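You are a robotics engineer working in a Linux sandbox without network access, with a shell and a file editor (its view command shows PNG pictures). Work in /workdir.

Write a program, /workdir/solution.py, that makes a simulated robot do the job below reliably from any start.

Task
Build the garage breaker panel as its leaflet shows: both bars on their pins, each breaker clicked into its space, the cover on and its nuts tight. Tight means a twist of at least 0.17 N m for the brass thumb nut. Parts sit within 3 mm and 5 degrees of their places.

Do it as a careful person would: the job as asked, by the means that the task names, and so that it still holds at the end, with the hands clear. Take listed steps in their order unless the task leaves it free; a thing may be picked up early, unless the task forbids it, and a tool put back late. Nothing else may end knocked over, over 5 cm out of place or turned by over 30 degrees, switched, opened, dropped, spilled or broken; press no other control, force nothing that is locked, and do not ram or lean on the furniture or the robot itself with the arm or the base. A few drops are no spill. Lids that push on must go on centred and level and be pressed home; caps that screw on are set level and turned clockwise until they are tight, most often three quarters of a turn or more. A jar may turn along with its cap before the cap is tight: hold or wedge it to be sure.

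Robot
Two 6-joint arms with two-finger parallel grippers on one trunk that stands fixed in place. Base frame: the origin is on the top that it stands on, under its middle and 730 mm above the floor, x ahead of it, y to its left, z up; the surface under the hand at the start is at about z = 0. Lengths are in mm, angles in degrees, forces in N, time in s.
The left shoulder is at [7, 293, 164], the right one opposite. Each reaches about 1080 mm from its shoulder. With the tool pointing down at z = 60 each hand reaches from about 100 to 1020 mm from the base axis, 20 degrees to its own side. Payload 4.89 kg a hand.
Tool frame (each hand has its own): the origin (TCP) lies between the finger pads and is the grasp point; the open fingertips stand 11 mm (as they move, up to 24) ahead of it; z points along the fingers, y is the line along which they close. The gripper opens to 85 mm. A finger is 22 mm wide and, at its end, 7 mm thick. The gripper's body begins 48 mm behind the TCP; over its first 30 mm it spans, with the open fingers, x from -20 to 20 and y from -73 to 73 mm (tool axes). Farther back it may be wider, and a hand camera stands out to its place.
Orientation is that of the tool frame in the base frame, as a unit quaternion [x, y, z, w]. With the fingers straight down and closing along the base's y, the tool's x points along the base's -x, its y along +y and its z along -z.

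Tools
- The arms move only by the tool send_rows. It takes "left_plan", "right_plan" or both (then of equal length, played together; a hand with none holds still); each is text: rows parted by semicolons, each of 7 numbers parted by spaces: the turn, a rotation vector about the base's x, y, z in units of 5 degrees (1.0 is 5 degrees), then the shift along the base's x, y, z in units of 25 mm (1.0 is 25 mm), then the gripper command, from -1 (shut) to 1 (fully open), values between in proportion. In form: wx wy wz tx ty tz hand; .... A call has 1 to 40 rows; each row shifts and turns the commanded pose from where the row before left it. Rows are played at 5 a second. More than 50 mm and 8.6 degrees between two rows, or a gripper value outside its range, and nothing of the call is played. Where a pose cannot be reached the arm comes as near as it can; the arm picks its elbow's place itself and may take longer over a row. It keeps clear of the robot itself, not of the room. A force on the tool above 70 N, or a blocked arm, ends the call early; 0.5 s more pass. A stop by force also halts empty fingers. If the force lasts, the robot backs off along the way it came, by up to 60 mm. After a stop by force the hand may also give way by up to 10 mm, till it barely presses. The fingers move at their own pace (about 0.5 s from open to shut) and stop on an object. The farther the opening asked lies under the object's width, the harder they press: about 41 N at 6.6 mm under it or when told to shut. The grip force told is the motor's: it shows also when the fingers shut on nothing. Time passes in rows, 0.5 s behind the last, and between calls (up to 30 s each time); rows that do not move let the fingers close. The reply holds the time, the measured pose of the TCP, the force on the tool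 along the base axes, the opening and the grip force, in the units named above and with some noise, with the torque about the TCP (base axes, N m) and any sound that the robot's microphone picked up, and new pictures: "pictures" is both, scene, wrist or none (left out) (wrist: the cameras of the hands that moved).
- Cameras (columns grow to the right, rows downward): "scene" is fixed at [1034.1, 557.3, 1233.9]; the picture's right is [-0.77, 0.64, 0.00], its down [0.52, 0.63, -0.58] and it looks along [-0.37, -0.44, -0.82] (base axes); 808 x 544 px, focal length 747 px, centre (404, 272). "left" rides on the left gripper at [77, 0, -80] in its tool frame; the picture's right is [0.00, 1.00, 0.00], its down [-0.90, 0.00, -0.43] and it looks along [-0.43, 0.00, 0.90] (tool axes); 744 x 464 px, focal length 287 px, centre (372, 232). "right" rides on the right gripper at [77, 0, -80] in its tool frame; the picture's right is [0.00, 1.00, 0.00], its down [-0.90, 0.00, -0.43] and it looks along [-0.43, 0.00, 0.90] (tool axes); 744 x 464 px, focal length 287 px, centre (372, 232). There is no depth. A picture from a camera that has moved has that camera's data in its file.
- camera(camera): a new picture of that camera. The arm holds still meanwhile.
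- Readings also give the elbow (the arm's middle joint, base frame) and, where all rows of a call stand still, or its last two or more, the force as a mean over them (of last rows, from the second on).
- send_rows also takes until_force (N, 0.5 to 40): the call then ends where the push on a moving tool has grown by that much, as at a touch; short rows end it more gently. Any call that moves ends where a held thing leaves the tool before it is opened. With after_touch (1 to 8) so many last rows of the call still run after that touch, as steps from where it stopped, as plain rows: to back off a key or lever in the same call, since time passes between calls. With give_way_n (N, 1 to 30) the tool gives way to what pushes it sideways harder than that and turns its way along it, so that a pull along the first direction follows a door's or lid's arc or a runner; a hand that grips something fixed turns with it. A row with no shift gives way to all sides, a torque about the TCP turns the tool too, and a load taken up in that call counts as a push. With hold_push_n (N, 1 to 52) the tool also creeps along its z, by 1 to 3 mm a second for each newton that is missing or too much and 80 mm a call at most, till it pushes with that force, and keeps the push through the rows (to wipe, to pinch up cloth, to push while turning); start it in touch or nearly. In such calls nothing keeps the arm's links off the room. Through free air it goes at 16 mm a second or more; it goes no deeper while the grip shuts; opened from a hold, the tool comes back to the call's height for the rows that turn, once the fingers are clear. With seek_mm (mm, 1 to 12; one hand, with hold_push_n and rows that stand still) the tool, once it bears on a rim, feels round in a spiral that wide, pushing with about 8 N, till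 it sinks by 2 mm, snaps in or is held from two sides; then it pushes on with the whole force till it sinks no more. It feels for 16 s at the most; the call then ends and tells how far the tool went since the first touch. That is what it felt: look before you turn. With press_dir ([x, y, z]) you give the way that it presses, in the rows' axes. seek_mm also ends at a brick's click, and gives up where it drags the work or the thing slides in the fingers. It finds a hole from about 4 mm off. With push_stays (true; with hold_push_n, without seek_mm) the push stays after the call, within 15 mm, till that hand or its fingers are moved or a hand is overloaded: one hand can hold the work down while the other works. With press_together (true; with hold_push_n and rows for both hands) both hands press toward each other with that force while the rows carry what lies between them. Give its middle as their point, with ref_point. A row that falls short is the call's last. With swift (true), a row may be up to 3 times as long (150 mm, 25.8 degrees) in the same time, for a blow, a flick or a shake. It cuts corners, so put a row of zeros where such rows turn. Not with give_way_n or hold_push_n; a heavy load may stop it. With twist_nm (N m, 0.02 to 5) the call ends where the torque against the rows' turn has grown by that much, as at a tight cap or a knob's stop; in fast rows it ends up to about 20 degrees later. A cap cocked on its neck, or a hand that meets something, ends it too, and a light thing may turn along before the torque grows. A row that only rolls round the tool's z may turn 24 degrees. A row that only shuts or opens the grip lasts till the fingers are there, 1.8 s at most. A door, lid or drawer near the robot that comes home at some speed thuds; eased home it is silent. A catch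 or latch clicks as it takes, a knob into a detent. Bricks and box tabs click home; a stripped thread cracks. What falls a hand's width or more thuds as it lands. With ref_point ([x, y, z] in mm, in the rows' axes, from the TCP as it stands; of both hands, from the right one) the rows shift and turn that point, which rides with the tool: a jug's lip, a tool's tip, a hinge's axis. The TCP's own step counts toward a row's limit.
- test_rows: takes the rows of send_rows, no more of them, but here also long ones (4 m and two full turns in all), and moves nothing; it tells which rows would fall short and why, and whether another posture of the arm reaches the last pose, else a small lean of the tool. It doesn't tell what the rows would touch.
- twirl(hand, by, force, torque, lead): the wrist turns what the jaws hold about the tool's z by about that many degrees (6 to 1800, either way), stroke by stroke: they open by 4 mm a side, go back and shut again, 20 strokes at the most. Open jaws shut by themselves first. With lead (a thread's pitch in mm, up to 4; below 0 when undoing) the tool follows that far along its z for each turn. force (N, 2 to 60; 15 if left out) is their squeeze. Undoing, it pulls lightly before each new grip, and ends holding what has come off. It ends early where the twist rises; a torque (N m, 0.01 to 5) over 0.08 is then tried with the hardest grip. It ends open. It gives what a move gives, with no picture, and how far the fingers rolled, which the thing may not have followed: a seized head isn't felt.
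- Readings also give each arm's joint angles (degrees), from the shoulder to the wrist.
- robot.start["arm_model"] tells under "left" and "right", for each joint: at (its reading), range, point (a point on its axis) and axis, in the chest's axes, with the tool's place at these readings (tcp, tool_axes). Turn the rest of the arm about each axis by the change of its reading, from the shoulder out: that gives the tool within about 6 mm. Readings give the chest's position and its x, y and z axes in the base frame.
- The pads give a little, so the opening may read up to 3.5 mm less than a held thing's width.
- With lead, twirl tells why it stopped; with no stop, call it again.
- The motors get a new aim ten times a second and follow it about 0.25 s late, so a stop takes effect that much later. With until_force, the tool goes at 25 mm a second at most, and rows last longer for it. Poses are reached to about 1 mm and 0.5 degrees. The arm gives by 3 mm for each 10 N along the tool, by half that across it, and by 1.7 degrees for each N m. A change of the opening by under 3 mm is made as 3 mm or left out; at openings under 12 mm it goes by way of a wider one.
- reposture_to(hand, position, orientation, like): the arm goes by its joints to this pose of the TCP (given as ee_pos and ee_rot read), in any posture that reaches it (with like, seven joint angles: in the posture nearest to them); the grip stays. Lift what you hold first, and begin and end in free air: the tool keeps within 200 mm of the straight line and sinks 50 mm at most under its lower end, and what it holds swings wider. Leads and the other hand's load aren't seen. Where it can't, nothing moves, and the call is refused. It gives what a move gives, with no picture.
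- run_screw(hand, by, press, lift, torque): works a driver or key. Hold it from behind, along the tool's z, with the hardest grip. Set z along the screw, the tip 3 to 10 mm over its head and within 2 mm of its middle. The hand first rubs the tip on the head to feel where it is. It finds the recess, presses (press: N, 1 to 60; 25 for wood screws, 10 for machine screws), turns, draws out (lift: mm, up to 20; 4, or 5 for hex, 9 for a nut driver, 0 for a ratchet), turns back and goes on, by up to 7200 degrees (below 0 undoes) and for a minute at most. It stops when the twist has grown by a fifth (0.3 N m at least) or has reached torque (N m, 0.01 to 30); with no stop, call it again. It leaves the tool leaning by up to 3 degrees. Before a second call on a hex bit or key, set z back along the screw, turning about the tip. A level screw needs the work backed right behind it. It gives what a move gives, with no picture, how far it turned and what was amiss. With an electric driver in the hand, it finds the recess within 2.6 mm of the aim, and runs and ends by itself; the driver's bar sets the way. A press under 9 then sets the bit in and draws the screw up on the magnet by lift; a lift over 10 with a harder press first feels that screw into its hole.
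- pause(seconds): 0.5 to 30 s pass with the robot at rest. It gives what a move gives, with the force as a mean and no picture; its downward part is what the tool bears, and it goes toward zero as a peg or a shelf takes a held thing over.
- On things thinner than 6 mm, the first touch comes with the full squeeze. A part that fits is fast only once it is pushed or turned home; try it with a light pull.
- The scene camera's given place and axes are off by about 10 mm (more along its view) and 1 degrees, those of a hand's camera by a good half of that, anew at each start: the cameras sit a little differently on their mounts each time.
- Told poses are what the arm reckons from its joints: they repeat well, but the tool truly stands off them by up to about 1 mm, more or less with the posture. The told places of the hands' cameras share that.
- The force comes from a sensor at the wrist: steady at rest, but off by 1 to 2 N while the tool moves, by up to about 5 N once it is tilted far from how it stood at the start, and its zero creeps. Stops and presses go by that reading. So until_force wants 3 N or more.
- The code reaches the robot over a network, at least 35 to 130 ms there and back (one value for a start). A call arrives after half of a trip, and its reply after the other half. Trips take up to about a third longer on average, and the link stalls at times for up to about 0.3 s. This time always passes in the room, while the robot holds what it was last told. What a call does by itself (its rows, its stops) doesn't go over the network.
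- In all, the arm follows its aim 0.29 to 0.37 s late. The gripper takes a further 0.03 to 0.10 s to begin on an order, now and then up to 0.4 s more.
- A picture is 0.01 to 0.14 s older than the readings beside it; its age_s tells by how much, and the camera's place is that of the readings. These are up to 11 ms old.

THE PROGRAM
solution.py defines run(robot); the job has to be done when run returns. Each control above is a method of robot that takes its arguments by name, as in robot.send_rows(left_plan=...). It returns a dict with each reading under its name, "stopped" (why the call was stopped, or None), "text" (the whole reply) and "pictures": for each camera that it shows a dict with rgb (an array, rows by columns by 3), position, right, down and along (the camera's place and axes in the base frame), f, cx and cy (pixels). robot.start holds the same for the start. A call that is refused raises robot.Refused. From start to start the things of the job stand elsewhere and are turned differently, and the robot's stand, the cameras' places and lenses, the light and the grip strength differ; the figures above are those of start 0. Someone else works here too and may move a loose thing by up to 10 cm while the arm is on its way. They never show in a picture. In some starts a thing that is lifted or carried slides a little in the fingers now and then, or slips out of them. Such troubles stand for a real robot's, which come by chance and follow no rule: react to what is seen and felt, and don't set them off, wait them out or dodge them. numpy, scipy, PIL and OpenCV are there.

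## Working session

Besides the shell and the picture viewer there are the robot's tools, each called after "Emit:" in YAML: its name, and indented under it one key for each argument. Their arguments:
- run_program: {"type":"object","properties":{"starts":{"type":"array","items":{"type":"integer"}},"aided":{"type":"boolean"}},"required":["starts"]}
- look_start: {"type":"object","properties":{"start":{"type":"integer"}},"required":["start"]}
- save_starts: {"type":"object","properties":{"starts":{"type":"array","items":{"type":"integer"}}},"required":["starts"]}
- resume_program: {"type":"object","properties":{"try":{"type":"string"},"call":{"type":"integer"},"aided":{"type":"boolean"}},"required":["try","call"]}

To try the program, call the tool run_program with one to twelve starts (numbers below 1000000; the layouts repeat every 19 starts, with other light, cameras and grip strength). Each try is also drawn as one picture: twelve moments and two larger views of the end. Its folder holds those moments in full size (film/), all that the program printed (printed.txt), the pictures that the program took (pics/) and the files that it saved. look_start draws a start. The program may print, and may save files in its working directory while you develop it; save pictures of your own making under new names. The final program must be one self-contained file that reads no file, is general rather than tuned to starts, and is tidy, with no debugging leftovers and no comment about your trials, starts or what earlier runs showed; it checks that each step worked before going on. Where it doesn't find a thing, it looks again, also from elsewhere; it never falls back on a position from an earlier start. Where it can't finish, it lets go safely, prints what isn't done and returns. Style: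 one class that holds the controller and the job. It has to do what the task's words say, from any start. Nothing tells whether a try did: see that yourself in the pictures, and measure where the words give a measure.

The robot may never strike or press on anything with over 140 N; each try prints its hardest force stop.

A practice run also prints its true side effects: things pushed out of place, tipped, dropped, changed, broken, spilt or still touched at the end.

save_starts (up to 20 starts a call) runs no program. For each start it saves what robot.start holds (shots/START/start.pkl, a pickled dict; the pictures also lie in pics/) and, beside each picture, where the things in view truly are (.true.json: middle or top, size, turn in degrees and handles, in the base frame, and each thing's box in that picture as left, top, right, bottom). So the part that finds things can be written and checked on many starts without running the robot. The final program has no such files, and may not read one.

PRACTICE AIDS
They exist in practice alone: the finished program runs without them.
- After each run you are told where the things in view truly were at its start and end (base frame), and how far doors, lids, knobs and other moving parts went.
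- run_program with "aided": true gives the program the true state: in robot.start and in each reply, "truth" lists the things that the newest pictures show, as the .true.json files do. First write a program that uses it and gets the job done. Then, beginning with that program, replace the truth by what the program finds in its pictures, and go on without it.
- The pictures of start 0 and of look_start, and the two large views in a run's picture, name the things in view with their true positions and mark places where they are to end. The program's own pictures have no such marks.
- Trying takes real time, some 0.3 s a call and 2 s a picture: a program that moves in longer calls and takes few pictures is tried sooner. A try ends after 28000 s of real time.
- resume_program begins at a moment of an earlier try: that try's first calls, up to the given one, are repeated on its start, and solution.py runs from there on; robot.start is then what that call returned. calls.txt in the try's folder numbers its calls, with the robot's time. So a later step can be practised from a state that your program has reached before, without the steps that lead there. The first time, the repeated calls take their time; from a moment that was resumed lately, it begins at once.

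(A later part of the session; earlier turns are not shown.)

```bash
cd /workdir && cat src/50_grasps.py && sed -n 1,330p src/60_job.py
```

```text
# ---------------------------------------------------------------- the leaflet, and ways to hold the parts

ROW = ("white", "blue", "red", "blue", "yellow", "green", "red", "blue", "red", "blue")


def leaflet_steps():
    """Each part with its pose in the panel, in the leaflet's order. The panel's label faces -y."""
    steps, slot = [(metal, shift(0, y, BAR_SEAT)) for metal, y in BARS.items()], 0
    for colour in ROW:
        steps.append((colour, shift((slot + POLES[colour] / 2 - 6) * PITCH, 0, SEAT)))
        slot += POLES[colour]
    return steps + [("cover", shift(z=RIM))] + [("nut", shift(x, y, NUT_SEAT)) for x, y in STUDS]


STEPS = leaflet_steps()
STEEPEST = 65


def like_turns(kind):
    """The turns about its upright axis that leave a part the same."""
    return [turn(Z, yaw) for yaw in range(0, 360, 360 if kind in POLES else 15 if kind == "nut" else 180)]


def misfit(kind, place, seat):
    """How far a part is from a seat, in mm and degrees."""
    if kind == "nut":
        return distance(place, seat)[0], np.degrees(np.arccos(min(1, place[:3, 2] @ seat[:3, 2])))
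    return min((distance(place, seat @ like) for like in like_turns(kind)), key=lambda d: d[1])


def grasp_of(tool, width, cost=0.0):
    """A grasp: the tool's pose in the part's frame, the part's width, and the opening to come with."""
    tips = moved(tool, [(x, y * (width / 2 + 7), fingertip(width + 1)) for x in (-11, 11) for y in (-1, 1)])
    return SimpleNamespace(tool=tool, width=width, cost=cost, tips=tips,
                           opening=min(OPEN, width + (14 if width < 5 else 11)))


def flips(kind):
    """The hand may come either way round, which for a round part is one of its like turns."""
    return [turn(Z, flip) for flip in ((0,) if kind == "nut" else (0, 180))]


@functools.cache
def final_grasps(kind):
    """The grasps from above with which a part can be set into the panel."""
    if kind in POLES:
        tips, width = [((2.5 if POLES[kind] == 1 else 0, 0, 42.6), 0)], 44
    elif kind in BARS:
        tips, width = [((0, 0, 2.5), 0), ((0, 0, 5), 1)], 12
    elif kind == "cover":
        tips, width = [((0, 45, 3), 0)], 4
    else:
        tips, width = [((x, 0, z), (z - 4) / 3 + abs(x) / 2) for z in (4, 6.5, 8.5) for x in (0, -2.5, 2.5)], 24.5
    return [grasp_of(pose(tip) @ DOWN @ flip @ shift(z=-fingertip(width)), width, cost)
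            for tip, cost in tips for flip in flips(kind)]


def handles(kind):
    """Pairs of faces to grip: a frame between them with y across, half sizes along x and z, width, cost."""
    if kind in POLES:
        half = SHAPES[kind].boxes[0, 3]
        return [(shift(z=21), (half, 21), 74, 0), (shift(z=50), (half - 0.5, 8), 44, 0),
                (shift(z=21) @ turn(Z, 90), (37, 21), 2 * half, 0), (shift(0, 8, 29) @ turn(X, 90), (half, 14), 58, 0)]
    if kind in BARS:
        return [(shift(z=6), (55, 6), 12, 0), (shift(z=6.5) @ turn(X, 90), (55, 6), 13, 0)]
    if kind == "nut":
        return [(shift(z=9), (0.5, 5), 24.5, 0), (shift(z=7) @ turn(X, 90), (6, 6), 14, 2)]
    return [(shift(0, 45, 10.6), (30, 9.4), 4, 0)]


@functools.cache
def all_grasps(kind):
    """Grasps from every side whose pads cover enough of a handle and whose hand is clear of the part."""
    grasps, boxes = [], SHAPES[kind].boxes
    middle = np.average(boxes[:, :3], axis=0, weights=boxes[:, 3:6].prod(1))
    for (centre, (half_x, half_z), width, extra), angle in itertools.product(handles(kind), range(0, 360, 15)):
        way, hand = turn(Y, angle), gripper_boxes(width + 1.5)
        face = lattice(-half_x, half_x, 0, 0, -half_z, half_z, counts=(23, 1, 13))
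        local, pad = face @ way[:3, :3], min(22, 2 * max(half_x, half_z)) * min(22, 2 * min(half_x, half_z))
        wide, deep = abs(local[:, 0]).max(), abs(local[:, 2]).max()
        margin = 1.5 if half_x < 1 else 0
        for side in [s for s in (0, -2.5, 2.5, -5, 5, -7.5, 7.5, -20, 20, -45, 45) if abs(s) < max(wide, 8)]:
            for depth in np.arange(deep + (3.5 if margin else -2.5), -deep, -max(1 if margin else 2, deep / 5)):
                touched = (abs(local[:, 0] - side) < 11 - margin) & (abs(local[:, 2] - depth + 18) < 18 - margin)
                covered = min(1.0, touched.mean() * 4 * half_x * half_z / pad)
                if covered < (0.25 if kind == "nut" else 0.4):
                    continue
                lever = np.linalg.norm(moved(centre, face[touched].mean(0)) - middle)
                cost = extra + 3 * (1 - covered) + lever / 15 + 0.6 * (angle % 90 > 0) + abs(side) / (6 if margin else 30)
                for flip in flips(kind):
                    tool = centre @ way @ shift(side, 0, depth - fingertip(width)) @ flip
                    if gap(placed(tool, hand), boxes, 2) > 0.5 - margin:
                        grasps.append(grasp_of(tool, width, cost))
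    return grasps


@functools.cache
def sweep(width, opening, back):
    """The room that a gripper takes as it comes in along its z from so far back, and shuts."""
    stages = [placed(shift(z=-z), gripper_boxes(opening)) for z in np.arange(0, back + 1, 25)]
    return np.concatenate([gripper_boxes(width + 1)[:6], *stages])


def can_pass(grasp, final, margin=3.0):
    """Whether one hand can take a part by the final grasp while the other holds it."""
    if grasp.tool[:3, 2] @ final.tool[:3, 2] > 0.3:
        return False
    return gap(*(placed(g.tool, sweep(g.width, g.opening, 50)) for g in (grasp, final)), 5) > margin


def rests(kind, grasp):
    """The ways in which a part that is held so can be stood on a level top, the most upright first."""
    turns = [np.eye(4)]
    if kind in POLES:
        turns += [turn(Y, 90), turn(Y, -90)]
    elif kind in BARS:
        turns += [turn(X, 90), turn(X, -90), turn(X, 180)]
    elif kind == "nut":
        across = grasp.tool[:3, 1] if abs(grasp.tool[2, 1]) < 0.7 else cross(grasp.tool[:3, 2], Z)
        level = turn(Z, np.degrees(np.arctan2(across[0], across[1])))
        turns += [turn(Y, 90) @ level, turn(Y, -90) @ level, turn(X, 180)]
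    found, hand = [], corners(sweep(grasp.width, grasp.opening, 0))
    for rest in (t @ pose(-SHAPES[kind].boxes[0, :3]) for t in turns):
        upward = (rest @ grasp.tool)[2]
        if upward[2] < -np.cos(np.radians(STEEPEST)) and abs(upward[1]) < 0.3:
            low, hand_low = lowest(kind, rest), (hand @ upward[:3]).min() + upward[3]
            if hand_low > low + 0.3:
                found.append(shift(z=max(-low, 1.5 - hand_low)) @ rest)
    return found


def quarter_turns(place):
    """By how many quarter turns a part is off upright; one that merely leans counts a half."""
    lean = np.degrees(np.arccos(np.clip(place[2, 2], -1, 1)))
    return 0.5 if 12 < lean < 45 else round(lean / 90)


@functools.cache
def passing_grasps(kind):
    """The grasps from which the other hand can take a breaker over."""
    return [g for g in all_grasps(kind) if kind in POLES and any(can_pass(g, final) for final in final_grasps(kind))]


@functools.cache
def standing_grasps(kind, turns):
    """The grasps with which a part can be left so many quarter turns off upright."""
    return [g for g in all_grasps(kind) + final_grasps(kind) if turns in map(quarter_turns, rests(kind, g))]


def onward_grasps(kind, turns):
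    """The grasps that bring a part, off upright by so many quarter turns, nearer to its seat."""
    if turns == 0:
        return final_grasps(kind)
    if kind in POLES and turns <= 1:
        return passing_grasps(kind)
    return standing_grasps(kind, int(turns - 0.5))


def settled(kind, place, ground):
    """A fitted pose, made level if it nearly is, and set on the ground if it nearly touches it."""
    axis = place[:3, abs(place[2, :3]).argmax()]
    error = np.degrees(np.cross(axis * np.sign(axis[2]), Z))
    if np.linalg.norm(error) < (8 if kind == "nut" else 2.5):
        place = turned_about(place, moved(place, SHAPES[kind].boxes[0, :3]), error, 1)
    apart = gap(solid(kind, place), ground)
    return shift(z=-apart) @ place if abs(apart) < 2.5 else place


# ---------------------------------------------------------------- the job

PARK = {"left": shift(450, 410, 380) @ DOWN, "right": shift(450, -410, 380) @ DOWN}
SURVEY = ((430, 300, 0, 10), (560, 250, 0, 10), (520, 290, -80, 0), (570, 30, 0, 15), (530, 40, 80, 5), (380, 60, 0, 5))
TABLE = box(-300, 1500, -1200, 1200, -200, 0)[None]
# Furniture beyond the board's ends is kept clear of, and more so on the leaflet's side (+y).
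BEYOND = np.array([box(end * near, end * 1200, front, 900, 0, top) for end in (-1, 1)
                   for near, front, top in ((535, -150, 155), (740, -150, 200), (585, 170, 275))])
STANDOFF, HOVER, THREAD, TWIST, LEAFLET_SLIDE = 80.0, 95.0, 6.0, 0.27, 36.0
LEAST_RATING, FAIR_RATING, SURE_RATING = 0.13, 0.17, 0.22
# How much wider than a part the fingers open in the panel; from what height it is felt into its seat, and to what.
RELEASE = {"silver": 4.5, "copper": 4.5, "cover": 9}
ENTRY = {"silver": (15, 3), "copper": (15, 3), "cover": (21, 3), "nut": (19, THREAD + 3)}
NUDGES = [(0, 0)] + [tuple(p) for radius in (1.2, 2.4) for p in circle(radius, count=6)]


def beneath(place):
    """The column of air under a pose."""
    return placed(shift(*place[:2, 3]), box(-40, 40, -40, 40, 200, place[2, 3])[None])


def plan_of(cost, part, hand, grasp, final=None, meeting=None, spot=None):
    """A part is taken by a hand, and then set in, passed to the other hand at a meeting, or left on a spot."""
    return SimpleNamespace(cost=cost, part=part, hand=hand, grasp=grasp, final=final, meeting=meeting, spot=spot)


class PanelJob:
    """Finds the parts, plans how to hold each, and builds them into the panel."""

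    def __init__(self, robot):
        self.robot, self.reading = robot, robot.start
        self.troubles = (RuntimeError, robot.Refused)
        chest = np.array(robot.start["chest position"])
        self.arms = {hand: (chest + robot.start["arm_model"][hand]["point"][0], side)
                     for hand, side in zip(HANDS, (-1, 1))}
        self.parked = {hand: np.r_[arm_forward(*arm, arm_inverse(*arm, PARK[hand]))[1],
                                   placed(PARK[hand], sweep(OPEN, OPEN, 0)), beneath(PARK[hand])] for hand, arm in self.arms.items()}
        self.opening = dict.fromkeys(HANDS, OPEN)
        self.held = dict.fromkeys(HANDS)
        self.mounts = dict.fromkeys(HANDS, np.eye(4))
        self.random = np.random.default_rng(0)
        self.board = self.panel = self.bare_wood = None
        self.leaflet = self.leaflet_home = None
        self.ground = TABLE
        self.loose, self.fitted = [], []
        self.assembly = joined([(SHAPES["panel"], np.eye(4))])
        self.setbacks, self.snapped = 0, False

    # ------------------------------------------------------------ what is where

    def tool(self, hand):
        return pose(self.reading[f"{hand}_ee_pos"], Rotation.from_quat(self.reading[f"{hand}_ee_rot"]).as_matrix())

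    def joints(self, hand):
        return np.delete(self.reading[f"{hand}_joint angles"], 2)

    def width(self, hand):
        return float(np.clip(self.reading[f"{hand}_grip_width"], 0, OPEN))

    def hand_boxes(self, hand):
        """The gripper and what it holds, in the tool's frame."""
        part = self.held[hand]
        if part:
            return np.concatenate([gripper_boxes(part.width), solid(part.kind, part.grip)])
        return np.concatenate([gripper_boxes(self.width(hand)), gripper_boxes(self.opening[hand])])

    def arm_boxes(self, hand):
        links = arm_forward(*self.arms[hand], self.joints(hand))[1]
        return np.concatenate([links, placed(self.tool(hand), self.hand_boxes(hand))])

    def parts_boxes(self, *without):
        return np.concatenate([NO_BOXES] + [solid(p.kind, p.place) for p in self.loose
                                            if all(p is not other for other in without)])

    def things(self, *without):
        """All that stands on the ground, as boxes."""
        fixed = ((self.leaflet, SHAPES["leaflet"].boxes), (self.board, BEYOND), (self.panel, self.assembly.boxes))
        return np.concatenate([placed(*entry) for entry in fixed if entry[0] is not None] + [self.parts_boxes(*without)])

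    def scenery(self, *without):
        return np.concatenate([self.ground, self.things(*without)])

    def forget(self, *parts):
        self.loose = [p for p in self.loose if all(p is not part for part in parts)]

    # ------------------------------------------------------------ moving

    def note(self, reply):
        """Takes in a reply and gives the reason for its stop, if any. Notices what has left the fingers."""
        self.reading = reply
        self.snapped |= "heard: snap" in reply["text"]
        for hand, part in self.held.items():
            if part and not self.holds(hand, part.width):
                self.held[hand] = None
                raise RuntimeError(f"the {part.kind} part slipped out of the {hand} hand")
        return reply["stopped"]

    def holds(self, hand, width):
        return max(1.5, width - 4.5) < self.width(hand) < width + 3

    def send(self, hand, path, still=0, **options):
        """Plays a list of poses from where the tool is, then rows at rest."""
        poses = [self.tool(hand), *path]
        rows = [np.r_[rotation / 5, way / 25] for way, rotation in map(difference, poses, poses[1:])]
        rows = [" ".join(f"{value:.4f}" for value in (*row, 2 * self.opening[hand] / OPEN - 1))
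                for row in rows + [np.zeros(6)] * still]
        for first in range(0, len(rows), 40):
            stop = self.note(self.robot.send_rows(**{f"{hand}_plan": ";".join(rows[first:first + 40])}, **options))
            if stop:
                return stop
        return None

    def grip(self, hand, opening):
        self.opening[hand] = float(np.clip(opening, 0, OPEN))
        self.send(hand, [], still=2)

    def move(self, hand, *goals, step=30.0, still=1, **options):
        """Goes straight from pose to pose. Tells whether something stopped it."""
        path = [p for start, goal in zip((self.tool(hand), *goals), goals) for p in line(start, goal, step)]
        return bool(self.send(hand, path, still, **options))

    def reach(self, hand, tool, obstacles):
        """The joint angles for a tool pose at which the arm is clear of the obstacles, its hand and the other arm."""
        joints = arm_inverse(*self.arms[hand], tool)
        if joints is not None:
            links, gripper = arm_forward(*self.arms[hand], joints)[1], placed(tool, sweep(OPEN, OPEN, 0))
            if (arm_gap(links, obstacles, 6) > max(0, 4 - self.setbacks) and gap(gripper, links[:3], 16) > 15
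                    and gap(np.r_[links, gripper], self.parked[OTHER[hand]], 26) > 25):
                return joints
        return None

    def detours(self, hand, start, goal):
        """Lists of postures to pass through on a way: none, raised ones, then any between here and home."""
        yield []
        for rise in (40, 90, 160):
            first, last = (arm_inverse(*self.arms[hand], shift(z=rise) @ end) for end in (start, goal))
            yield from (vias for vias in ([first], [last], [first, last]) if all(v is not None for v in vias))
        ends = [arm_inverse(*self.arms[hand], end) for end in (start, goal, PARK[hand])]
        ends = np.array([end for end in ends if end is not None])
        for count in np.repeat((1, 2), 150):
            shares = self.random.dirichlet(np.ones(len(ends)), (count, 6))
            vias = (shares * ends.T).sum(-1) + self.random.normal(0, 12, (count, 6))
            yield list(np.clip(vias, JOINT_LOW, JOINT_HIGH))

    def route(self, hand, goal):
        """Poses along a way by the joints that keeps clear of everything and does not dip."""
        arm, own, start = self.arms[hand], self.hand_boxes(hand), self.tool(hand)
        ends = [self.joints(hand), arm_inverse(*arm, goal)]
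        if ends[1] is None:
            raise RuntimeError(f"the {hand} hand cannot reach that far")
        obstacles = np.concatenate([self.things(), self.arm_boxes(OTHER[hand])])

        def clearances(joints):
            tool, links = arm_forward(*arm, joints)
            boxes = placed(tool, own)
            return np.array([gap(boxes, obstacles, 25), arm_gap(links, obstacles, 9), gap(boxes, links[:3], 20),
                             min(corners(boxes)[..., 2].min(), 275 if self.board is None else 100)])

        least = np.minimum(*map(clearances, ends)) - (2, 1, 2, 8)
        step = 30.0 if self.held[hand] else 47.0
        for vias in self.detours(hand, start, goal):
            postures = [ends[0], *vias, ends[1]]
            fine = np.concatenate([np.linspace(a, b, 2 + int(abs(b - a).max()))[1:]
                                   for a, b in zip(postures, postures[1:])])
            if all((clearances(joints) >= least).all() for joints in self.random.permutation(fine[::2])):
                path, tools = [start], [arm_forward(*arm, joints)[0] for joints in fine[:-1]] + [goal]
                for tool, following in zip(tools, tools[1:]):
                    if (np.array(distance(path[-1], following)) > (step, 8.3)).any():
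                        path += line(path[-1], tool)
                return path[1:] + line(path[-1], goal)
        raise RuntimeError(f"no clear way for the {hand} hand")

    def travel(self, hand, goal, opening=None):
        if opening is not None:
            self.opening[hand] = opening
        stop = self.send(hand, self.route(hand, goal), still=2)
        if stop or (np.array(distance(self.tool(hand), goal)) > (8, 3)).any():
            raise RuntimeError(f"the {hand} hand did not arrive: {stop}")

    def park(self, hand):
        if distance(self.tool(hand), PARK[hand])[0] > 20:
            self.travel(hand, PARK[hand])

    def back_off(self, hand):
        self.move(hand, self.tool(hand) @ shift(z=-STANDOFF), still=2)

    # ------------------------------------------------------------ looking

    def view_of(self, hand, picture):
        boxes = [placed(self.tool(h), gripper_boxes(self.width(h))) for h in HANDS] + [self.arm_boxes(OTHER[hand])[:6]]
        return take_view(picture, hand, np.concatenate(boxes), self.mounts[hand])

    def look(self, hand):
        return self.view_of(hand, self.robot.camera(camera=hand)["pictures"][hand])

    def survey(self, spread):
        """Pictures of the whole bench from both hands; spread scatters the places they are taken from."""
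        views = []
        for hand, sign in zip(HANDS, (1, -1)):
            self.park(OTHER[hand])
            for entry in SURVEY:
                x, y, yaw, tilt = entry + spread * self.random.uniform(-1, 1, 4) * (60, 60, 30, 8)
                goal = shift(x, sign * y, 310 - 30 * spread) @ turn(Z, sign * yaw) @ turn(Y, tilt) @ DOWN
                clear = gap(placed(goal, gripper_boxes(OPEN)), self.things()) > 25
                if clear and self.reach(hand, goal, self.things()) is not None:
                    self.travel(hand, goal, OPEN)
                    views.append(self.look(hand))
            self.park(hand)
        return views

    def true_up(self, views, landmarks=()):
        self.mounts = calibrate(views, landmarks)
        for view in views:
            mount_view(view, self.mounts[view.hand])

    def get_bearings(self):
        """Calibrates the cameras and finds the board, the leaflet and the parts."""
        views = [self.view_of(hand, self.robot.start["pictures"][hand]) for hand in HANDS]
        for hand in sorted(HANDS, key=lambda h: -abs(self.tool(h)[1, 3])):
            self.move(hand, shift(z=PARK[hand][2, 3] - self.tool(hand)[2, 3]) @ self.tool(hand))
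            self.park(hand)
        for spread in (0, 0.3, 0.3):
            views += self.survey(spread)
            self.true_up(views)
            board, board_quality = find_board(views)
            panel, panel_quality = find_panel(self.assembly, views)
            leaflet, leaflet_quality = find_leaflet(views, board)
            if min(board_quality, panel_quality, leaflet_quality / 2) > 0.15:
                break
        else:
            raise RuntimeError("the board, the panel and the leaflet were not all found")
        self.true_up(views, [(SHAPES["board"], board), (self.assembly, panel)])
        board, _ = fit(SHAPES["board"], board, views, sigma=LEVEL)
        self.board = board @ turn(Z, 180 * (moved(inverse(board), leaflet[:3, 3])[1] < 0))
        self.leaflet_home = leaflet
        self.ground = np.concatenate([TABLE, solid("board", board)])
        self.take_stock(views)
        for part in self.loose:
            if part.kind in (*BARS, "cover") and part.place[2, 3] > BOARD + 4:
                length, breadth = (35, 16) if part.kind in BARS else (110, 70)
                blocks = box(-length, length, -breadth, breadth, BOARD - part.place[2, 3], 0)
                self.ground = np.concatenate([self.ground, placed(part.place, blocks[None])])

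    def review(self, views, parts):
        """Refits those of the parts that the views show. Gives the ones that are no longer there."""
        gone = []
        for part in parts:
            others, near = self.scenery(part), showing(views, part.place[:3, 3])
            if sum(len(visible_edges(SHAPES[part.kind], part.place, view, others)[0]) for view in near) >= 45:
                freedom = 5 if len(near) > 1 and part.kind in POLES else 0.2
                place, rating = rated(part.kind, part.place, near, others, sigma=(8, 8, freedom, freedom, freedom, 8))
                if rating < LEAST_RATING:
                    gone.append(part)
                else:
                    part.place = settled(part.kind, place, self.ground)
        return gone

    def close_looks(self, point):
        """Pictures of a point from close by, from up to three sides."""
        views, sights, things = [], [], self.things()
        hands = sorted(HANDS, key=lambda h: self.arms[h][1] * point[1])
        leans = [np.eye(4)] + [turn(yaw[:3, 1], tilt) for tilt in (25, 45) for yaw in YAWS[::4]]
        for back, lean, hand, yaw in itertools.product((120, 190), leans, hands, (-70, 70, 0, 160)):
            goal = pose(point) @ lean @ turn(Z, yaw) @ DOWN @ shift(z=-back)
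            eye = (goal @ CAMERA_MOUNT)[:3, 3]
            if (len(views) < 3 and all(unit(eye - point) @ sight < 0.93 for sight in sights)
                    and gap(placed(goal, gripper_boxes(OPEN)), self.scenery()) > 20
                    and not hidden(eye, point[None], things, 15)[0] and self.reach(hand, goal, things) is not None):
                self.park(OTHER[hand])
                self.travel(hand, goal, OPEN)
                views.append(self.look(hand))
                sights.append(unit(eye - point))
        return views

    def inspect(self, kind, point):
        """Looks closely for a part of this kind round a point, and adds it to the known ones."""
        views = self.close_looks(point)
        if len(views) > 1:
            place, rating = best((place, rating) for place, rating in find_parts(kind, 1, views, self.scenery(), self.board)
                                 if np.linalg.norm(solid(kind, place)[0, :3] - point) < 60)
            if rating > FAIR_RATING:
                self.loose.append(SimpleNamespace(kind=kind, place=settled(kind, place, self.ground)))

    def missing(self, kind):
        return sum(k == kind for k, _ in STEPS[len(self.fitted):]) - sum(part.kind == kind for part in self.loose)

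    def take_stock(self, views):
        """Finds the leaflet and the panel, checks the known parts, and searches for those that are missing."""
        leaflet, leaflet_quality = find_leaflet(views, self.board)
        panel, quality = find_panel(self.assembly, views)
        if leaflet_quality < 0.3 or quality < 0.2:
            raise RuntimeError("the leaflet or the panel was not found")
        self.leaflet, self.panel = leaflet, panel
        self.forget(*self.review(views, self.loose))
        self.bare_wood, doubtful = paint_map(views, "wood", BOARD / 2, 5.0), []
        for kind in ("cover", *POLES, *BARS, "nut"):
            count = self.missing(kind)
            found = find_parts(kind, count, views, self.scenery(), self.board)[:count + 2] if count else []
            for place, rating in found:
                if rating > SURE_RATING and self.missing(kind):
                    self.loose.append(SimpleNamespace(kind=kind, place=place))
                elif rating > 0.02:
                    doubtful.append((kind, solid(kind, place)[0, :3]))
        self.forget(*self.review(views, self.loose))
        for kind, point in doubtful:
            if self.missing(kind):
                self.inspect(kind, point)

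    def gauge(self, hand, view):
        """Measures how the held part sits in the fingers; it may have slid or swung between the pads."""
        part, tool = self.held[hand], self.tool(hand)
        slides = [shift(x, 0, z) for x, z in ((0, 0), (0, 6), (0, 12), (6, 0), (-6, 0))] + [turn(Y, 14), turn(Y, -14)]
        place, rating = best(rated(part.kind, tool @ slide @ part.grip, [view], NO_BOXES, reaches=(10, 8, 5, 4, 3, 2),
                                   sigma=(5, 0.3, 5, 0.1, 3, 0.1), axes=tool[:3, :3]) for slide in slides)
        if rating < LEAST_RATING:
            raise RuntimeError(f"the {part.kind} part is not seen in the {hand} hand")
        if part.kind in POLES:
            place = right_way_round(part.kind, place, [view], NO_BOXES, 0.2)
        part.grip = inverse(tool) @ place

    def sight(self, hand, view, seat):
        """Where a seat in the panel lies as this view shows it, so that the arm's own error drops out."""
        part = self.held[hand]
        others = np.concatenate([self.parts_boxes(), solid(part.kind, self.tool(hand) @ part.grip) if part else NO_BOXES])
        panel, quality = fit(self.assembly, self.panel, [view], others, (6, 5, 4, 3, 2, 2), (3, 3, 0.1, 0.03, 0.03, 2))
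        if quality < 0.15 or distance(panel, self.panel)[0] > 6:
            raise RuntimeError("the panel is not where it was")
        if abs(seat[2, 3] - NUT_SEAT) < 0.1 and part:
```

```bash
cd /workdir && sed -n 330,790p src/60_job.py
```

```text
        if abs(seat[2, 3] - NUT_SEAT) < 0.1 and part:
            stud, quality = fit(SHAPES["stud"], panel @ seat, [view], others, (4, 3, 2, 2), (1, 1) + (0.01,) * 4)
            if quality > 0.3:
                return stud
        return panel @ seat

    # ------------------------------------------------------------ planning

    def picks(self, kind, place, grasps, things, enough=16):
        """Costs, hands and grasps with which a part at this pose can be taken, the easiest first.

        After setbacks the costs are shaken up, so that another way is tried.
        """
        found, likes = [], np.array(like_turns(kind))
        tools = (place @ likes)[:, None] @ np.reshape([g.tool for g in grasps], (-1, 4, 4))
        tips = np.reshape([g.tips for g in grasps], (-1, 4, 3))
        grounded = inside(np.array([moved(place @ like, tips) for like in likes]), self.ground, 1.4).any(-1)
        tilts = np.degrees(np.arccos(np.clip(-tools[..., 2, 2], -1, 1)))
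        costs = tilts / 25 + [g.cost for g in grasps] + self.random.uniform(0, max(0, self.setbacks - 1), tilts.shape)
        for i, k in sorted(zip(*np.nonzero((tilts <= STEEPEST) & ~grounded)), key=costs.__getitem__):
            grasp = grasp_of(likes[i] @ grasps[k].tool, grasps[k].width)
            for extra, grasp.opening in ((0, grasp.opening), (1, grasp.width + 6)):
                boxes = placed(tools[i, k], sweep(grasp.width, grasp.opening, STANDOFF))
                room = gap(boxes, things, 8) if gap(boxes, self.ground, 2) > 1.4 else 0
                if room > 1.4:
                    strains = ((hand, self.strain(hand, tools[i, k], things)) for hand in HANDS)
                    found += [(costs[i, k] + extra + (8 - room) / 3 + strain, hand, grasp)
                              for hand, strain in strains if strain is not None]
                    break
            if len(found) >= enough:
                break
        return sorted(found, key=lambda f: f[0])

    def strain(self, hand, tool, things, roll_cost=0.002):
        """The cost of the posture for a tool pose; None if the arm cannot get there from behind and from above."""
        ways = (tool @ shift(z=-STANDOFF), shift(z=HOVER) @ tool, tool @ shift(z=-STANDOFF / 2))
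        joints = self.reach(hand, tool, things)
        if joints is None or any(self.reach(hand, way, things) is None for way in ways):
            return None
        return abs(joints[[0, 1, 5]]) @ (0.01, 0.01, roll_cost)

    def pinned(self, part, *without):
        """Whether another part lies in the way of lifting this one."""
        others = self.parts_boxes(part, *without)
        return any(gap(solid(part.kind, shift(z=rise) @ part.place), others, 1) < -2.5 for rise in (8, 20, 40))

    def seating(self, hand, kind, seat, grasp):
        """The cost and the turn of a seat at which a hand can leave a part that it holds so; None if there is none."""
        things, options = self.things(), []
        boxes = sweep(grasp.width, grasp.width + RELEASE.get(kind, 10), STANDOFF)
        for like in like_turns(kind):
            tool = self.panel @ seat @ like @ grasp.tool
            strain = self.strain(hand, tool, things, 0.02 if kind == "nut" else 0.002)
            if strain is not None and gap(placed(tool, boxes), things, 1) > -0.8:
                options.append((strain, seat @ like))
        return min(options, key=lambda o: o[0], default=None)

    def meeting(self, giver, grasp, final):
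        """A pose in the air at which one hand can pass a part to the other, or None."""
        taker, things = OTHER[giver], self.things()
        first, second = grasp.tool[:3, 2], final.tool[:3, 2]
        local = frame((0, 0, 35), first + second, first - second)
        away = np.sign(self.board[0, 3] - self.panel[0, 3] + 1e-3)
        for rise, roll, yaw, ahead, aside in itertools.product((170, 230), (0, 25, -25, 50, -50), (0, 25, -25),
                                                               (170 * away, 110 * away, 0), (0, -70, 70)):
            middle = shift(self.panel[0, 3] + ahead, aside, rise) @ turn(Z, yaw) @ turn(Y, roll)
            place = middle @ frame((0, 0, 0), -Z, self.arms[giver][1] * Y) @ inverse(local)
            bodies = []
            for hand, g in ((giver, grasp), (taker, final)):
                tool = place @ g.tool
                joints, behind = (self.reach(hand, t, things) for t in (tool, tool @ shift(z=-STANDOFF)))
                boxes = placed(tool, sweep(g.width, g.opening, STANDOFF))
                if joints is None or behind is None or gap(boxes, things) < 30:
                    break
                bodies.append((arm_forward(*self.arms[hand], joints)[1], boxes))
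            else:
                if min(gap(bodies[0][0], np.concatenate(bodies[1])), gap(bodies[1][0], bodies[0][1])) > 40:
                    return place
        return None

    def free_spots(self, kind, origin, things):
        """Level places on bare wood with room round them for a part, near and roomy ones first."""
        radius, spots = np.linalg.norm(corners(SHAPES[kind].boxes)[..., :2], axis=-1).max() + 12, []
        for point in lattice(-480, 480, -300, 300, 0, 0, counts=(33, 21, 1)):
            beyond = (abs(point[:2]) - SHAPES["board"].boxes[0, 3:5]).max()
            if -radius + 10 < beyond < radius + 5:
                continue
            spot = shift(*moved(self.board, point)[:2], BOARD if beyond < 0 else 0)
            row, column = ((spot[:2, 3] - BENCH_LOW) / 5).astype(int)
            wood = self.bare_wood[max(0, row - 9):row + 10, max(0, column - 9):column + 10]
            column_box = placed(spot, box(-radius, radius, -radius, radius, 1, 70)[None])
            room = min(gap(column_box, things, 40), gap(column_box, self.ground[2:], 40) + 15)
            if room > 8 and wood.size == 19 * 19 and (beyond < 0 or wood.mean() > 0.7):
                awkward = np.maximum(abs(spot[:2, 3] - (520, 0)) - (130, 330), 0).sum() / 30
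                spots.append((distance(spot, origin)[0] / 250 - room / 15 + (beyond > 0) + awkward, spot))
        return [spot for _, spot in sorted(spots, key=lambda s: s[0])]

    def goes_on(self, kind, place, things):
        """Whether a part at this pose can be taken on its way into the panel."""
        return bool(self.picks(kind, place, onward_grasps(kind, quarter_turns(place)), things, enough=1))

    def free_place(self, hand, kind, grasp, rest, origin, must_go_on=True, keep_free=NO_BOXES):
        """A pose on a free spot at which a hand can leave a part that it holds so; None if there is none."""
        things, fingers, tries = self.things(), sweep(grasp.width, grasp.width + 11, STANDOFF), 0
        for spot, yaw in itertools.product(self.free_spots(kind, origin, np.r_[things, keep_free])[:40], YAWS[::3]):
            place = spot @ yaw @ rest
            boxes = placed(place @ grasp.tool, fingers)
            if (gap(boxes, things, 6) > 5 and gap(boxes, self.ground, 2) > 1.4
                    and self.strain(hand, place @ grasp.tool, things) is not None):
                if not must_go_on or self.goes_on(kind, place, things):
                    return place
                tries += 1
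                if tries > 20:
                    break
        return None

    def straight_in(self, part, seat):
        if quarter_turns(part.place) < (0.5 if part.kind == "nut" else 1):
            for cost, hand, grasp in self.picks(part.kind, part.place, final_grasps(part.kind), self.things(part)):
                seating = self.seating(hand, part.kind, seat, grasp)
                if seating:
                    return plan_of(cost + seating[0], part, hand, grasp)
        return None

    def handed_over(self, part, seat):
        for cost, hand, grasp in self.picks(part.kind, part.place, passing_grasps(part.kind), self.things(part)):
            for final in final_grasps(part.kind):
                if can_pass(grasp, final) and self.seating(OTHER[hand], part.kind, seat, final):
                    meeting = self.meeting(hand, grasp, final)
                    if meeting is not None:
                        return plan_of(cost, part, hand, grasp, final=final, meeting=meeting)
        return None

    def moved_aside(self, part, keep_free=NO_BOXES):
        """A plan to take a part and leave it on a free spot, more upright if that can be done."""
        now = int(quarter_turns(part.place) + 0.5)
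        for turns in range(min(1, now) if part.kind in POLES else 0, now + 1):
            picks = self.picks(part.kind, part.place, standing_grasps(part.kind, turns), self.things(part))
            options = [(cost + 2 * (1 + (rest @ grasp.tool)[2, 2]), hand, grasp, rest) for cost, hand, grasp in picks
                       for rest in rests(part.kind, grasp) if quarter_turns(rest) == turns]
            for cost, hand, grasp, rest in sorted(options, key=lambda o: o[0])[:8]:
                spot = self.free_place(hand, part.kind, grasp, rest, part.place, keep_free=keep_free)
                if spot is not None:
                    return plan_of(cost + 5 * turns, part, hand, grasp, spot=spot)
        return None

    def cleared(self, part):
        """A plan to move a neighbour that is in a part's way, best one whose going alone frees it."""
        def apart(other):
            return gap(solid(part.kind, part.place), solid(other.kind, other.place), 80)

        def frees(*others):
            grasps = standing_grasps(part.kind, int(quarter_turns(part.place) + 0.5))
            return not self.pinned(part, *others) and bool(
                self.picks(part.kind, part.place, grasps, self.things(part, *others), enough=1))

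        near = [p for p in self.loose if p is not part and p.kind != "cover" and apart(p) < 80]
        if not near or not frees(*near):
            return None
        around = placed(pose(solid(part.kind, part.place)[0, :3]), box(-110, 110, -110, 110, -50, 50)[None])
        plans = (self.moved_aside(other, around) for other in sorted(near, key=lambda p: apart(p) - 80 * frees(p))
                 if not self.pinned(other))
        return next(filter(None, plans), None)

    def plan(self, kind, seat):
        """The next thing to do toward filling a seat; None if no part can be taken."""
        parts = [p for p in self.loose if p.kind == kind]
        if not parts:
            raise RuntimeError(f"no {kind} part is in sight")
        free = [p for p in parts if self.sits_in(p, seat)] or [p for p in parts if not self.pinned(p)]
        for way, candidates in ((lambda p: self.straight_in(p, seat), free), (lambda p: self.handed_over(p, seat), free),
                                (self.moved_aside, free), (self.cleared, parts)):
            plans = list(filter(None, map(way, candidates)))
            if plans:
                return min(plans, key=lambda plan: plan.cost)
        return None

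    def sits_in(self, part, seat):
        """Whether a part is already in a seat, if not yet clicked or screwed home."""
        way, angle = misfit(part.kind, part.place, self.panel @ seat)
        return way < (9 if part.kind == "nut" else 3) and angle < 6

    # ------------------------------------------------------------ handling

    def take(self, hand, part, place, grasp):
        """Comes in from the stand-off and grips a part that is at this pose."""
        goal = place @ grasp.tool
        lined_up = goal @ shift(z=(inverse(goal) @ self.tool(hand))[2, 3] + 10)
        if self.move(hand, lined_up, goal, step=10.0, until_force=7) and distance(self.tool(hand), goal)[0] > 2:
            raise RuntimeError(f"the fingers met something on the way to the {part.kind} part")
        self.grip(hand, 0)
        if not self.holds(hand, grasp.width):
            self.grip(hand, grasp.opening)
            raise RuntimeError(f"the fingers did not close on the {part.kind} part")
        off = (inverse(self.tool(hand)) @ goal)[:3, 3]
        self.held[OTHER[hand]], self.held[hand] = None, part
        part.width, part.grip = grasp.width, shift(off[0], 0, off[2]) @ inverse(grasp.tool)

    def pick(self, plan):
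        """Looks at the part from close by and grips it. Gives False if what it sees calls for a new plan."""
        part, hand, grasp, before = plan.part, plan.hand, plan.grasp, plan.part.place
        self.park(OTHER[hand])
        self.travel(hand, before @ grasp.tool @ shift(z=-STANDOFF), grasp.opening)
        view = self.look(hand)
        self.review([view], [p for p in self.loose if p is not part and distance(p.place, before)[0] < 150])
        if self.review([view], [part]):
            self.forget(part)
            raise RuntimeError(f"the {part.kind} part is not where it was")
        if part.kind in POLES:
            part.place = right_way_round(part.kind, part.place, [view], self.scenery(part), 0.3)
        fingers = placed(part.place @ grasp.tool, sweep(grasp.width, grasp.opening, STANDOFF))
        if (np.array(distance(part.place, before)) > (10, 20)).any() or gap(fingers, self.scenery(part)) < 0.3:
            return False
        self.take(hand, part, part.place, grasp)
        self.forget(part)
        return True

    def lift(self, hand):
        part, start = self.held[hand], self.tool(hand)
        if self.move(hand, shift(z=15) @ start, step=5.0, still=0, until_force=18):
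            raise RuntimeError(f"the {part.kind} part is held fast")
        rise = max(20, HOVER + BOARD - lowest(part.kind, start @ part.grip))
        self.move(hand, shift(z=rise) @ start, step=20.0)

    def release(self, hand, extra):
        part, self.held[hand] = self.held[hand], None
        part.place = self.tool(hand) @ part.grip
        self.grip(hand, part.width + extra)
        return part

    def hand_over(self, giver, final, meeting):
        taker, part = OTHER[giver], self.held[giver]
        self.travel(giver, meeting @ inverse(part.grip))
        self.travel(taker, meeting @ final.tool @ shift(z=-60), final.opening)
        self.gauge(giver, self.look(taker))
        place, width = self.tool(giver) @ part.grip, part.width
        final = min(final_grasps(part.kind), key=lambda g: distance(place @ g.tool, self.tool(taker))[1])
        if not can_pass(grasp_of(inverse(part.grip), width), final, 0):
            raise RuntimeError(f"the {part.kind} part has slid too far to be passed on")
        self.take(taker, part, place, final)
        self.grip(giver, width + 11)
        self.back_off(giver)
        self.park(giver)

    def set_down(self, hand, place):
        part = self.held[hand]
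        self.travel(hand, shift(z=HOVER - 10) @ place @ inverse(part.grip))
        try:
            self.gauge(hand, self.look(hand))
        except RuntimeError as trouble:
            print(trouble)
        goal = place @ inverse(part.grip)
        if not self.move(hand, shift(z=HOVER - 20) @ goal, shift(z=6) @ goal, step=10.0, still=0, until_force=6):
            self.move(hand, shift(z=-4) @ goal, step=1.0, until_force=4)
        self.release(hand, 11)
        self.back_off(hand)
        self.inspect(part.kind, solid(part.kind, part.place)[0, :3])

    def lower(self, hand, seat):
        """Brings the held part over its seat and lets it down into it. Gives the seat's pose as seen."""
        part = self.held[hand]
        seating = self.seating(hand, part.kind, seat, grasp_of(inverse(part.grip), part.width))
        if not seating:
            raise RuntimeError(f"the {part.kind} part cannot be set in as it is held")
        seat, hover = seating[1], HOVER - seat[2, 3]
        self.travel(hand, self.panel @ shift(z=hover) @ seat @ inverse(part.grip))
        for nudges in (NUDGES[:7], NUDGES):
            view = self.look(hand)
            self.gauge(hand, view)
            place = self.sight(hand, view, seat)
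            if not self.seating(hand, part.kind, seat, grasp_of(inverse(part.grip), part.width)):
                raise RuntimeError(f"the {part.kind} part has slid too far to be set in")
            if self.feel_in(hand, place, hover, nudges):
                return place
        raise RuntimeError(f"the {part.kind} part does not go into its seat")

    def feel_in(self, hand, place, hover, nudges):
        """Lets the held part down at each nudge in turn till it sinks into its seat; else rises again."""
        part = self.held[hand]
        entry, slack = ENTRY.get(part.kind, (14, 4))
        aside, force = (1.3, 12) if part.kind in POLES else (0, 6)

        def tool_at(x, y, z):
            return place @ shift(x, y, z) @ inverse(part.grip)

        if not self.move(hand, tool_at(aside, 0, hover - 5), tool_at(aside, 0, entry), step=10.0, until_force=9):
            for x, y in nudges:
                self.move(hand, tool_at(x + aside / 3, y, entry), tool_at(x + aside / 3, y, -4), step=2.0,
                          until_force=force)
                height = (inverse(place) @ self.tool(hand) @ part.grip)[2, 3]
                if height < slack:
                    return True
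                self.move(hand, shift(z=entry - height) @ self.tool(hand), step=10.0)
        height = (inverse(place) @ self.tool(hand) @ part.grip)[2, 3]
        self.move(hand, shift(z=hover - height) @ self.tool(hand), step=10.0, still=2)
        return False

    def click(self, hand):
        """Presses the held breaker down till it snaps. Tells whether it did."""
        for options in ({"until_force": 40}, {"until_force": 40}):
            if not self.snapped:
                self.move(hand, shift(z=-28) @ self.tool(hand), step=2.0, **options)
        return self.snapped

    def tighten(self, hand, place):
        """Screws down the nut that sits on its stud between the open fingers."""
        def upright(height):
            return frame(place[:3, 3] + (height + fingertip(24.5)) * Z, -Z, heading)

        heading, height = self.tool(hand)[:3, 1], THREAD + 4
        for _ in range(6):
            self.move(hand, upright(height))
            stop = self.note(self.robot.twirl(hand=hand, by=840, force=25, torque=TWIST, lead=1))
            if stop:
                if "torque asked" not in stop:
                    raise RuntimeError(f"the nut was not tightened: {stop}")
                return
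            height = max(3.5, self.tool(hand)[2, 3] - fingertip(24.5) - place[2, 3])
        raise RuntimeError("the nut does not get tight")

    def confirm(self, hand, part, seat):
        """Looks whether a part sits in its seat, and if so counts it to the panel."""
        self.back_off(hand)
        view = self.look(hand)
        place = self.sight(hand, view, seat)
        found, rating = rated(part.kind, place, [view], self.things(part), reaches=(6, 5, 4, 3, 2),
                              sigma=(2, 2, 2, 0.5, 0.5, 1))
        way, angle = misfit(part.kind, found, place)
        if rating < LEAST_RATING or way > 3 or angle > 4:
            raise RuntimeError(f"the {part.kind} part is not seen in its seat")
        self.forget(part)
        self.fitted.append((SHAPES[part.kind], seat))
        self.assembly = joined([(SHAPES["panel"], np.eye(4))] + self.fitted)

    def slide_leaflet(self, length):
        """Pushes the leaflet along its bottom edge with the back of a shut finger."""
        way, things, options = np.sign(length), self.things(), []
        for hand, yaw in itertools.product(HANDS, (90, -90)):
            start = self.leaflet @ shift(-245 * way, 58, 119) @ turn(X, 30) @ turn(Z, yaw) @ DOWN
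            end = shift(*self.leaflet[:3, 0] * (length + 20 * way)) @ start
            fingers, strain = placed(start, gripper_boxes(0)), self.strain(hand, start, things)
            if strain is not None and gap(fingers, things) > 10 and self.reach(hand, end, self.parts_boxes()) is not None:
                options.append((strain, hand, start, end))
        if not options:
            raise RuntimeError("the leaflet is in the way and cannot be reached")
        _, hand, start, end = min(options, key=lambda o: o[0])
        self.park(OTHER[hand])
        self.grip(hand, 0)
        self.travel(hand, start)
        self.move(hand, end, step=4.0, until_force=15)
        self.move(hand, start, step=15.0)
        self.leaflet = self.leaflet @ shift(length)
        self.park(hand)
        self.take_stock(self.survey(0))

    def make_room(self, kind, seat):
        """Slides the leaflet a little to one side of its place, if an arm then gets past it to a part."""
        here, home = self.leaflet, (inverse(self.leaflet) @ self.leaflet_home)[0, 3]
        for share, side in itertools.product((0.6, 1), (-LEAFLET_SLIDE, LEAFLET_SLIDE)):
            self.leaflet = here @ shift(home + share * side)
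            helps = abs(home + side) > 8 and self.plan(kind, seat)
            self.leaflet = here
            if helps:
                return self.slide_leaflet(home + side)
        raise RuntimeError(f"no {kind} part can be taken")

    def advance(self, kind, seat):
        """Plans and makes one move toward filling a seat. Tells whether it is filled."""
        plan = self.plan(kind, seat)
        if not plan:
            self.make_room(kind, seat)
            return False
        part, hand = plan.part, plan.hand
        if not self.pick(plan):
            return False
        place, was_in = self.panel @ seat, self.sits_in(part, seat)
        self.snapped = False
        if not was_in:
            self.lift(hand)
            if plan.spot is not None:
                self.set_down(hand, plan.spot)
                return False
            if plan.final:
                self.hand_over(hand, plan.final, plan.meeting)
                hand = OTHER[hand]
            self.snapped = False
            place = self.lower(hand, seat)
        if kind in POLES and not self.click(hand) and not was_in:
            raise RuntimeError(f"the {kind} breaker did not click")
        self.release(hand, RELEASE.get(kind, 10))
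        part.place = self.panel @ seat
        self.loose.append(part)
        if kind == "nut":
            self.tighten(hand, place)
        self.confirm(hand, part, seat)
        return True

    # ------------------------------------------------------------ the whole job

    def put_away(self, hand):
        """Leaves the held part on a free spot."""
        part = self.held[hand]
        if lowest(part.kind, self.tool(hand) @ part.grip) < HOVER:
            self.lift(hand)
        grasp = grasp_of(inverse(part.grip), part.width)
        places = (self.free_place(hand, part.kind, grasp, rest, self.tool(hand), must_go_on=False)
                  for rest in rests(part.kind, grasp))
        self.set_down(hand, next((place for place in places if place is not None), part.place))

    def let_go(self):
        """Empties both hands as gently as can be, and parks them."""
        for hand in sorted(HANDS, key=lambda h: bool(self.held[h])):
            if self.held[hand]:
                try:
                    self.put_away(hand)
                except self.troubles as trouble:
                    print(trouble)
            if self.held[hand]:
                self.move(hand, shift(z=-self.tool(hand)[2, 3]) @ self.tool(hand), step=5.0, until_force=6)
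                self.release(hand, 8)
            obstacles = np.concatenate([self.scenery(), self.arm_boxes(OTHER[hand])])
            if gap(placed(self.tool(hand), self.hand_boxes(hand)), obstacles) < 30:
                self.back_off(hand)
            self.park(hand)

    def install(self, kind, seat):
        self.setbacks, upset = 0, False
        for _ in range(20):
            try:
                if upset:
                    self.let_go()
                    self.take_stock(self.survey(min(1, (self.setbacks - 1) / 2)))
                    upset = False
                if self.advance(kind, seat):
                    return
            except self.troubles as trouble:
                self.setbacks, upset = self.setbacks + 1, True
                print(f"Setback: {trouble}.")
                if self.setbacks > 7:
                    break
        raise RuntimeError(f"the {kind} part could not be built in")

    def build(self):
        try:
            self.get_bearings()
            while len(self.fitted) < len(STEPS):
                self.install(*STEPS[len(self.fitted)])
            print("The panel is built.")
        except self.troubles as trouble:
            print(f"Stopped: {trouble}. Not done:", ", ".join(kind for kind, _ in STEPS[len(self.fitted):]))
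        try:
            self.let_go()
        except self.troubles as trouble:
            print(f"The hands are not parked: {trouble}.")


def run(robot):
    PanelJob(robot).build()
```

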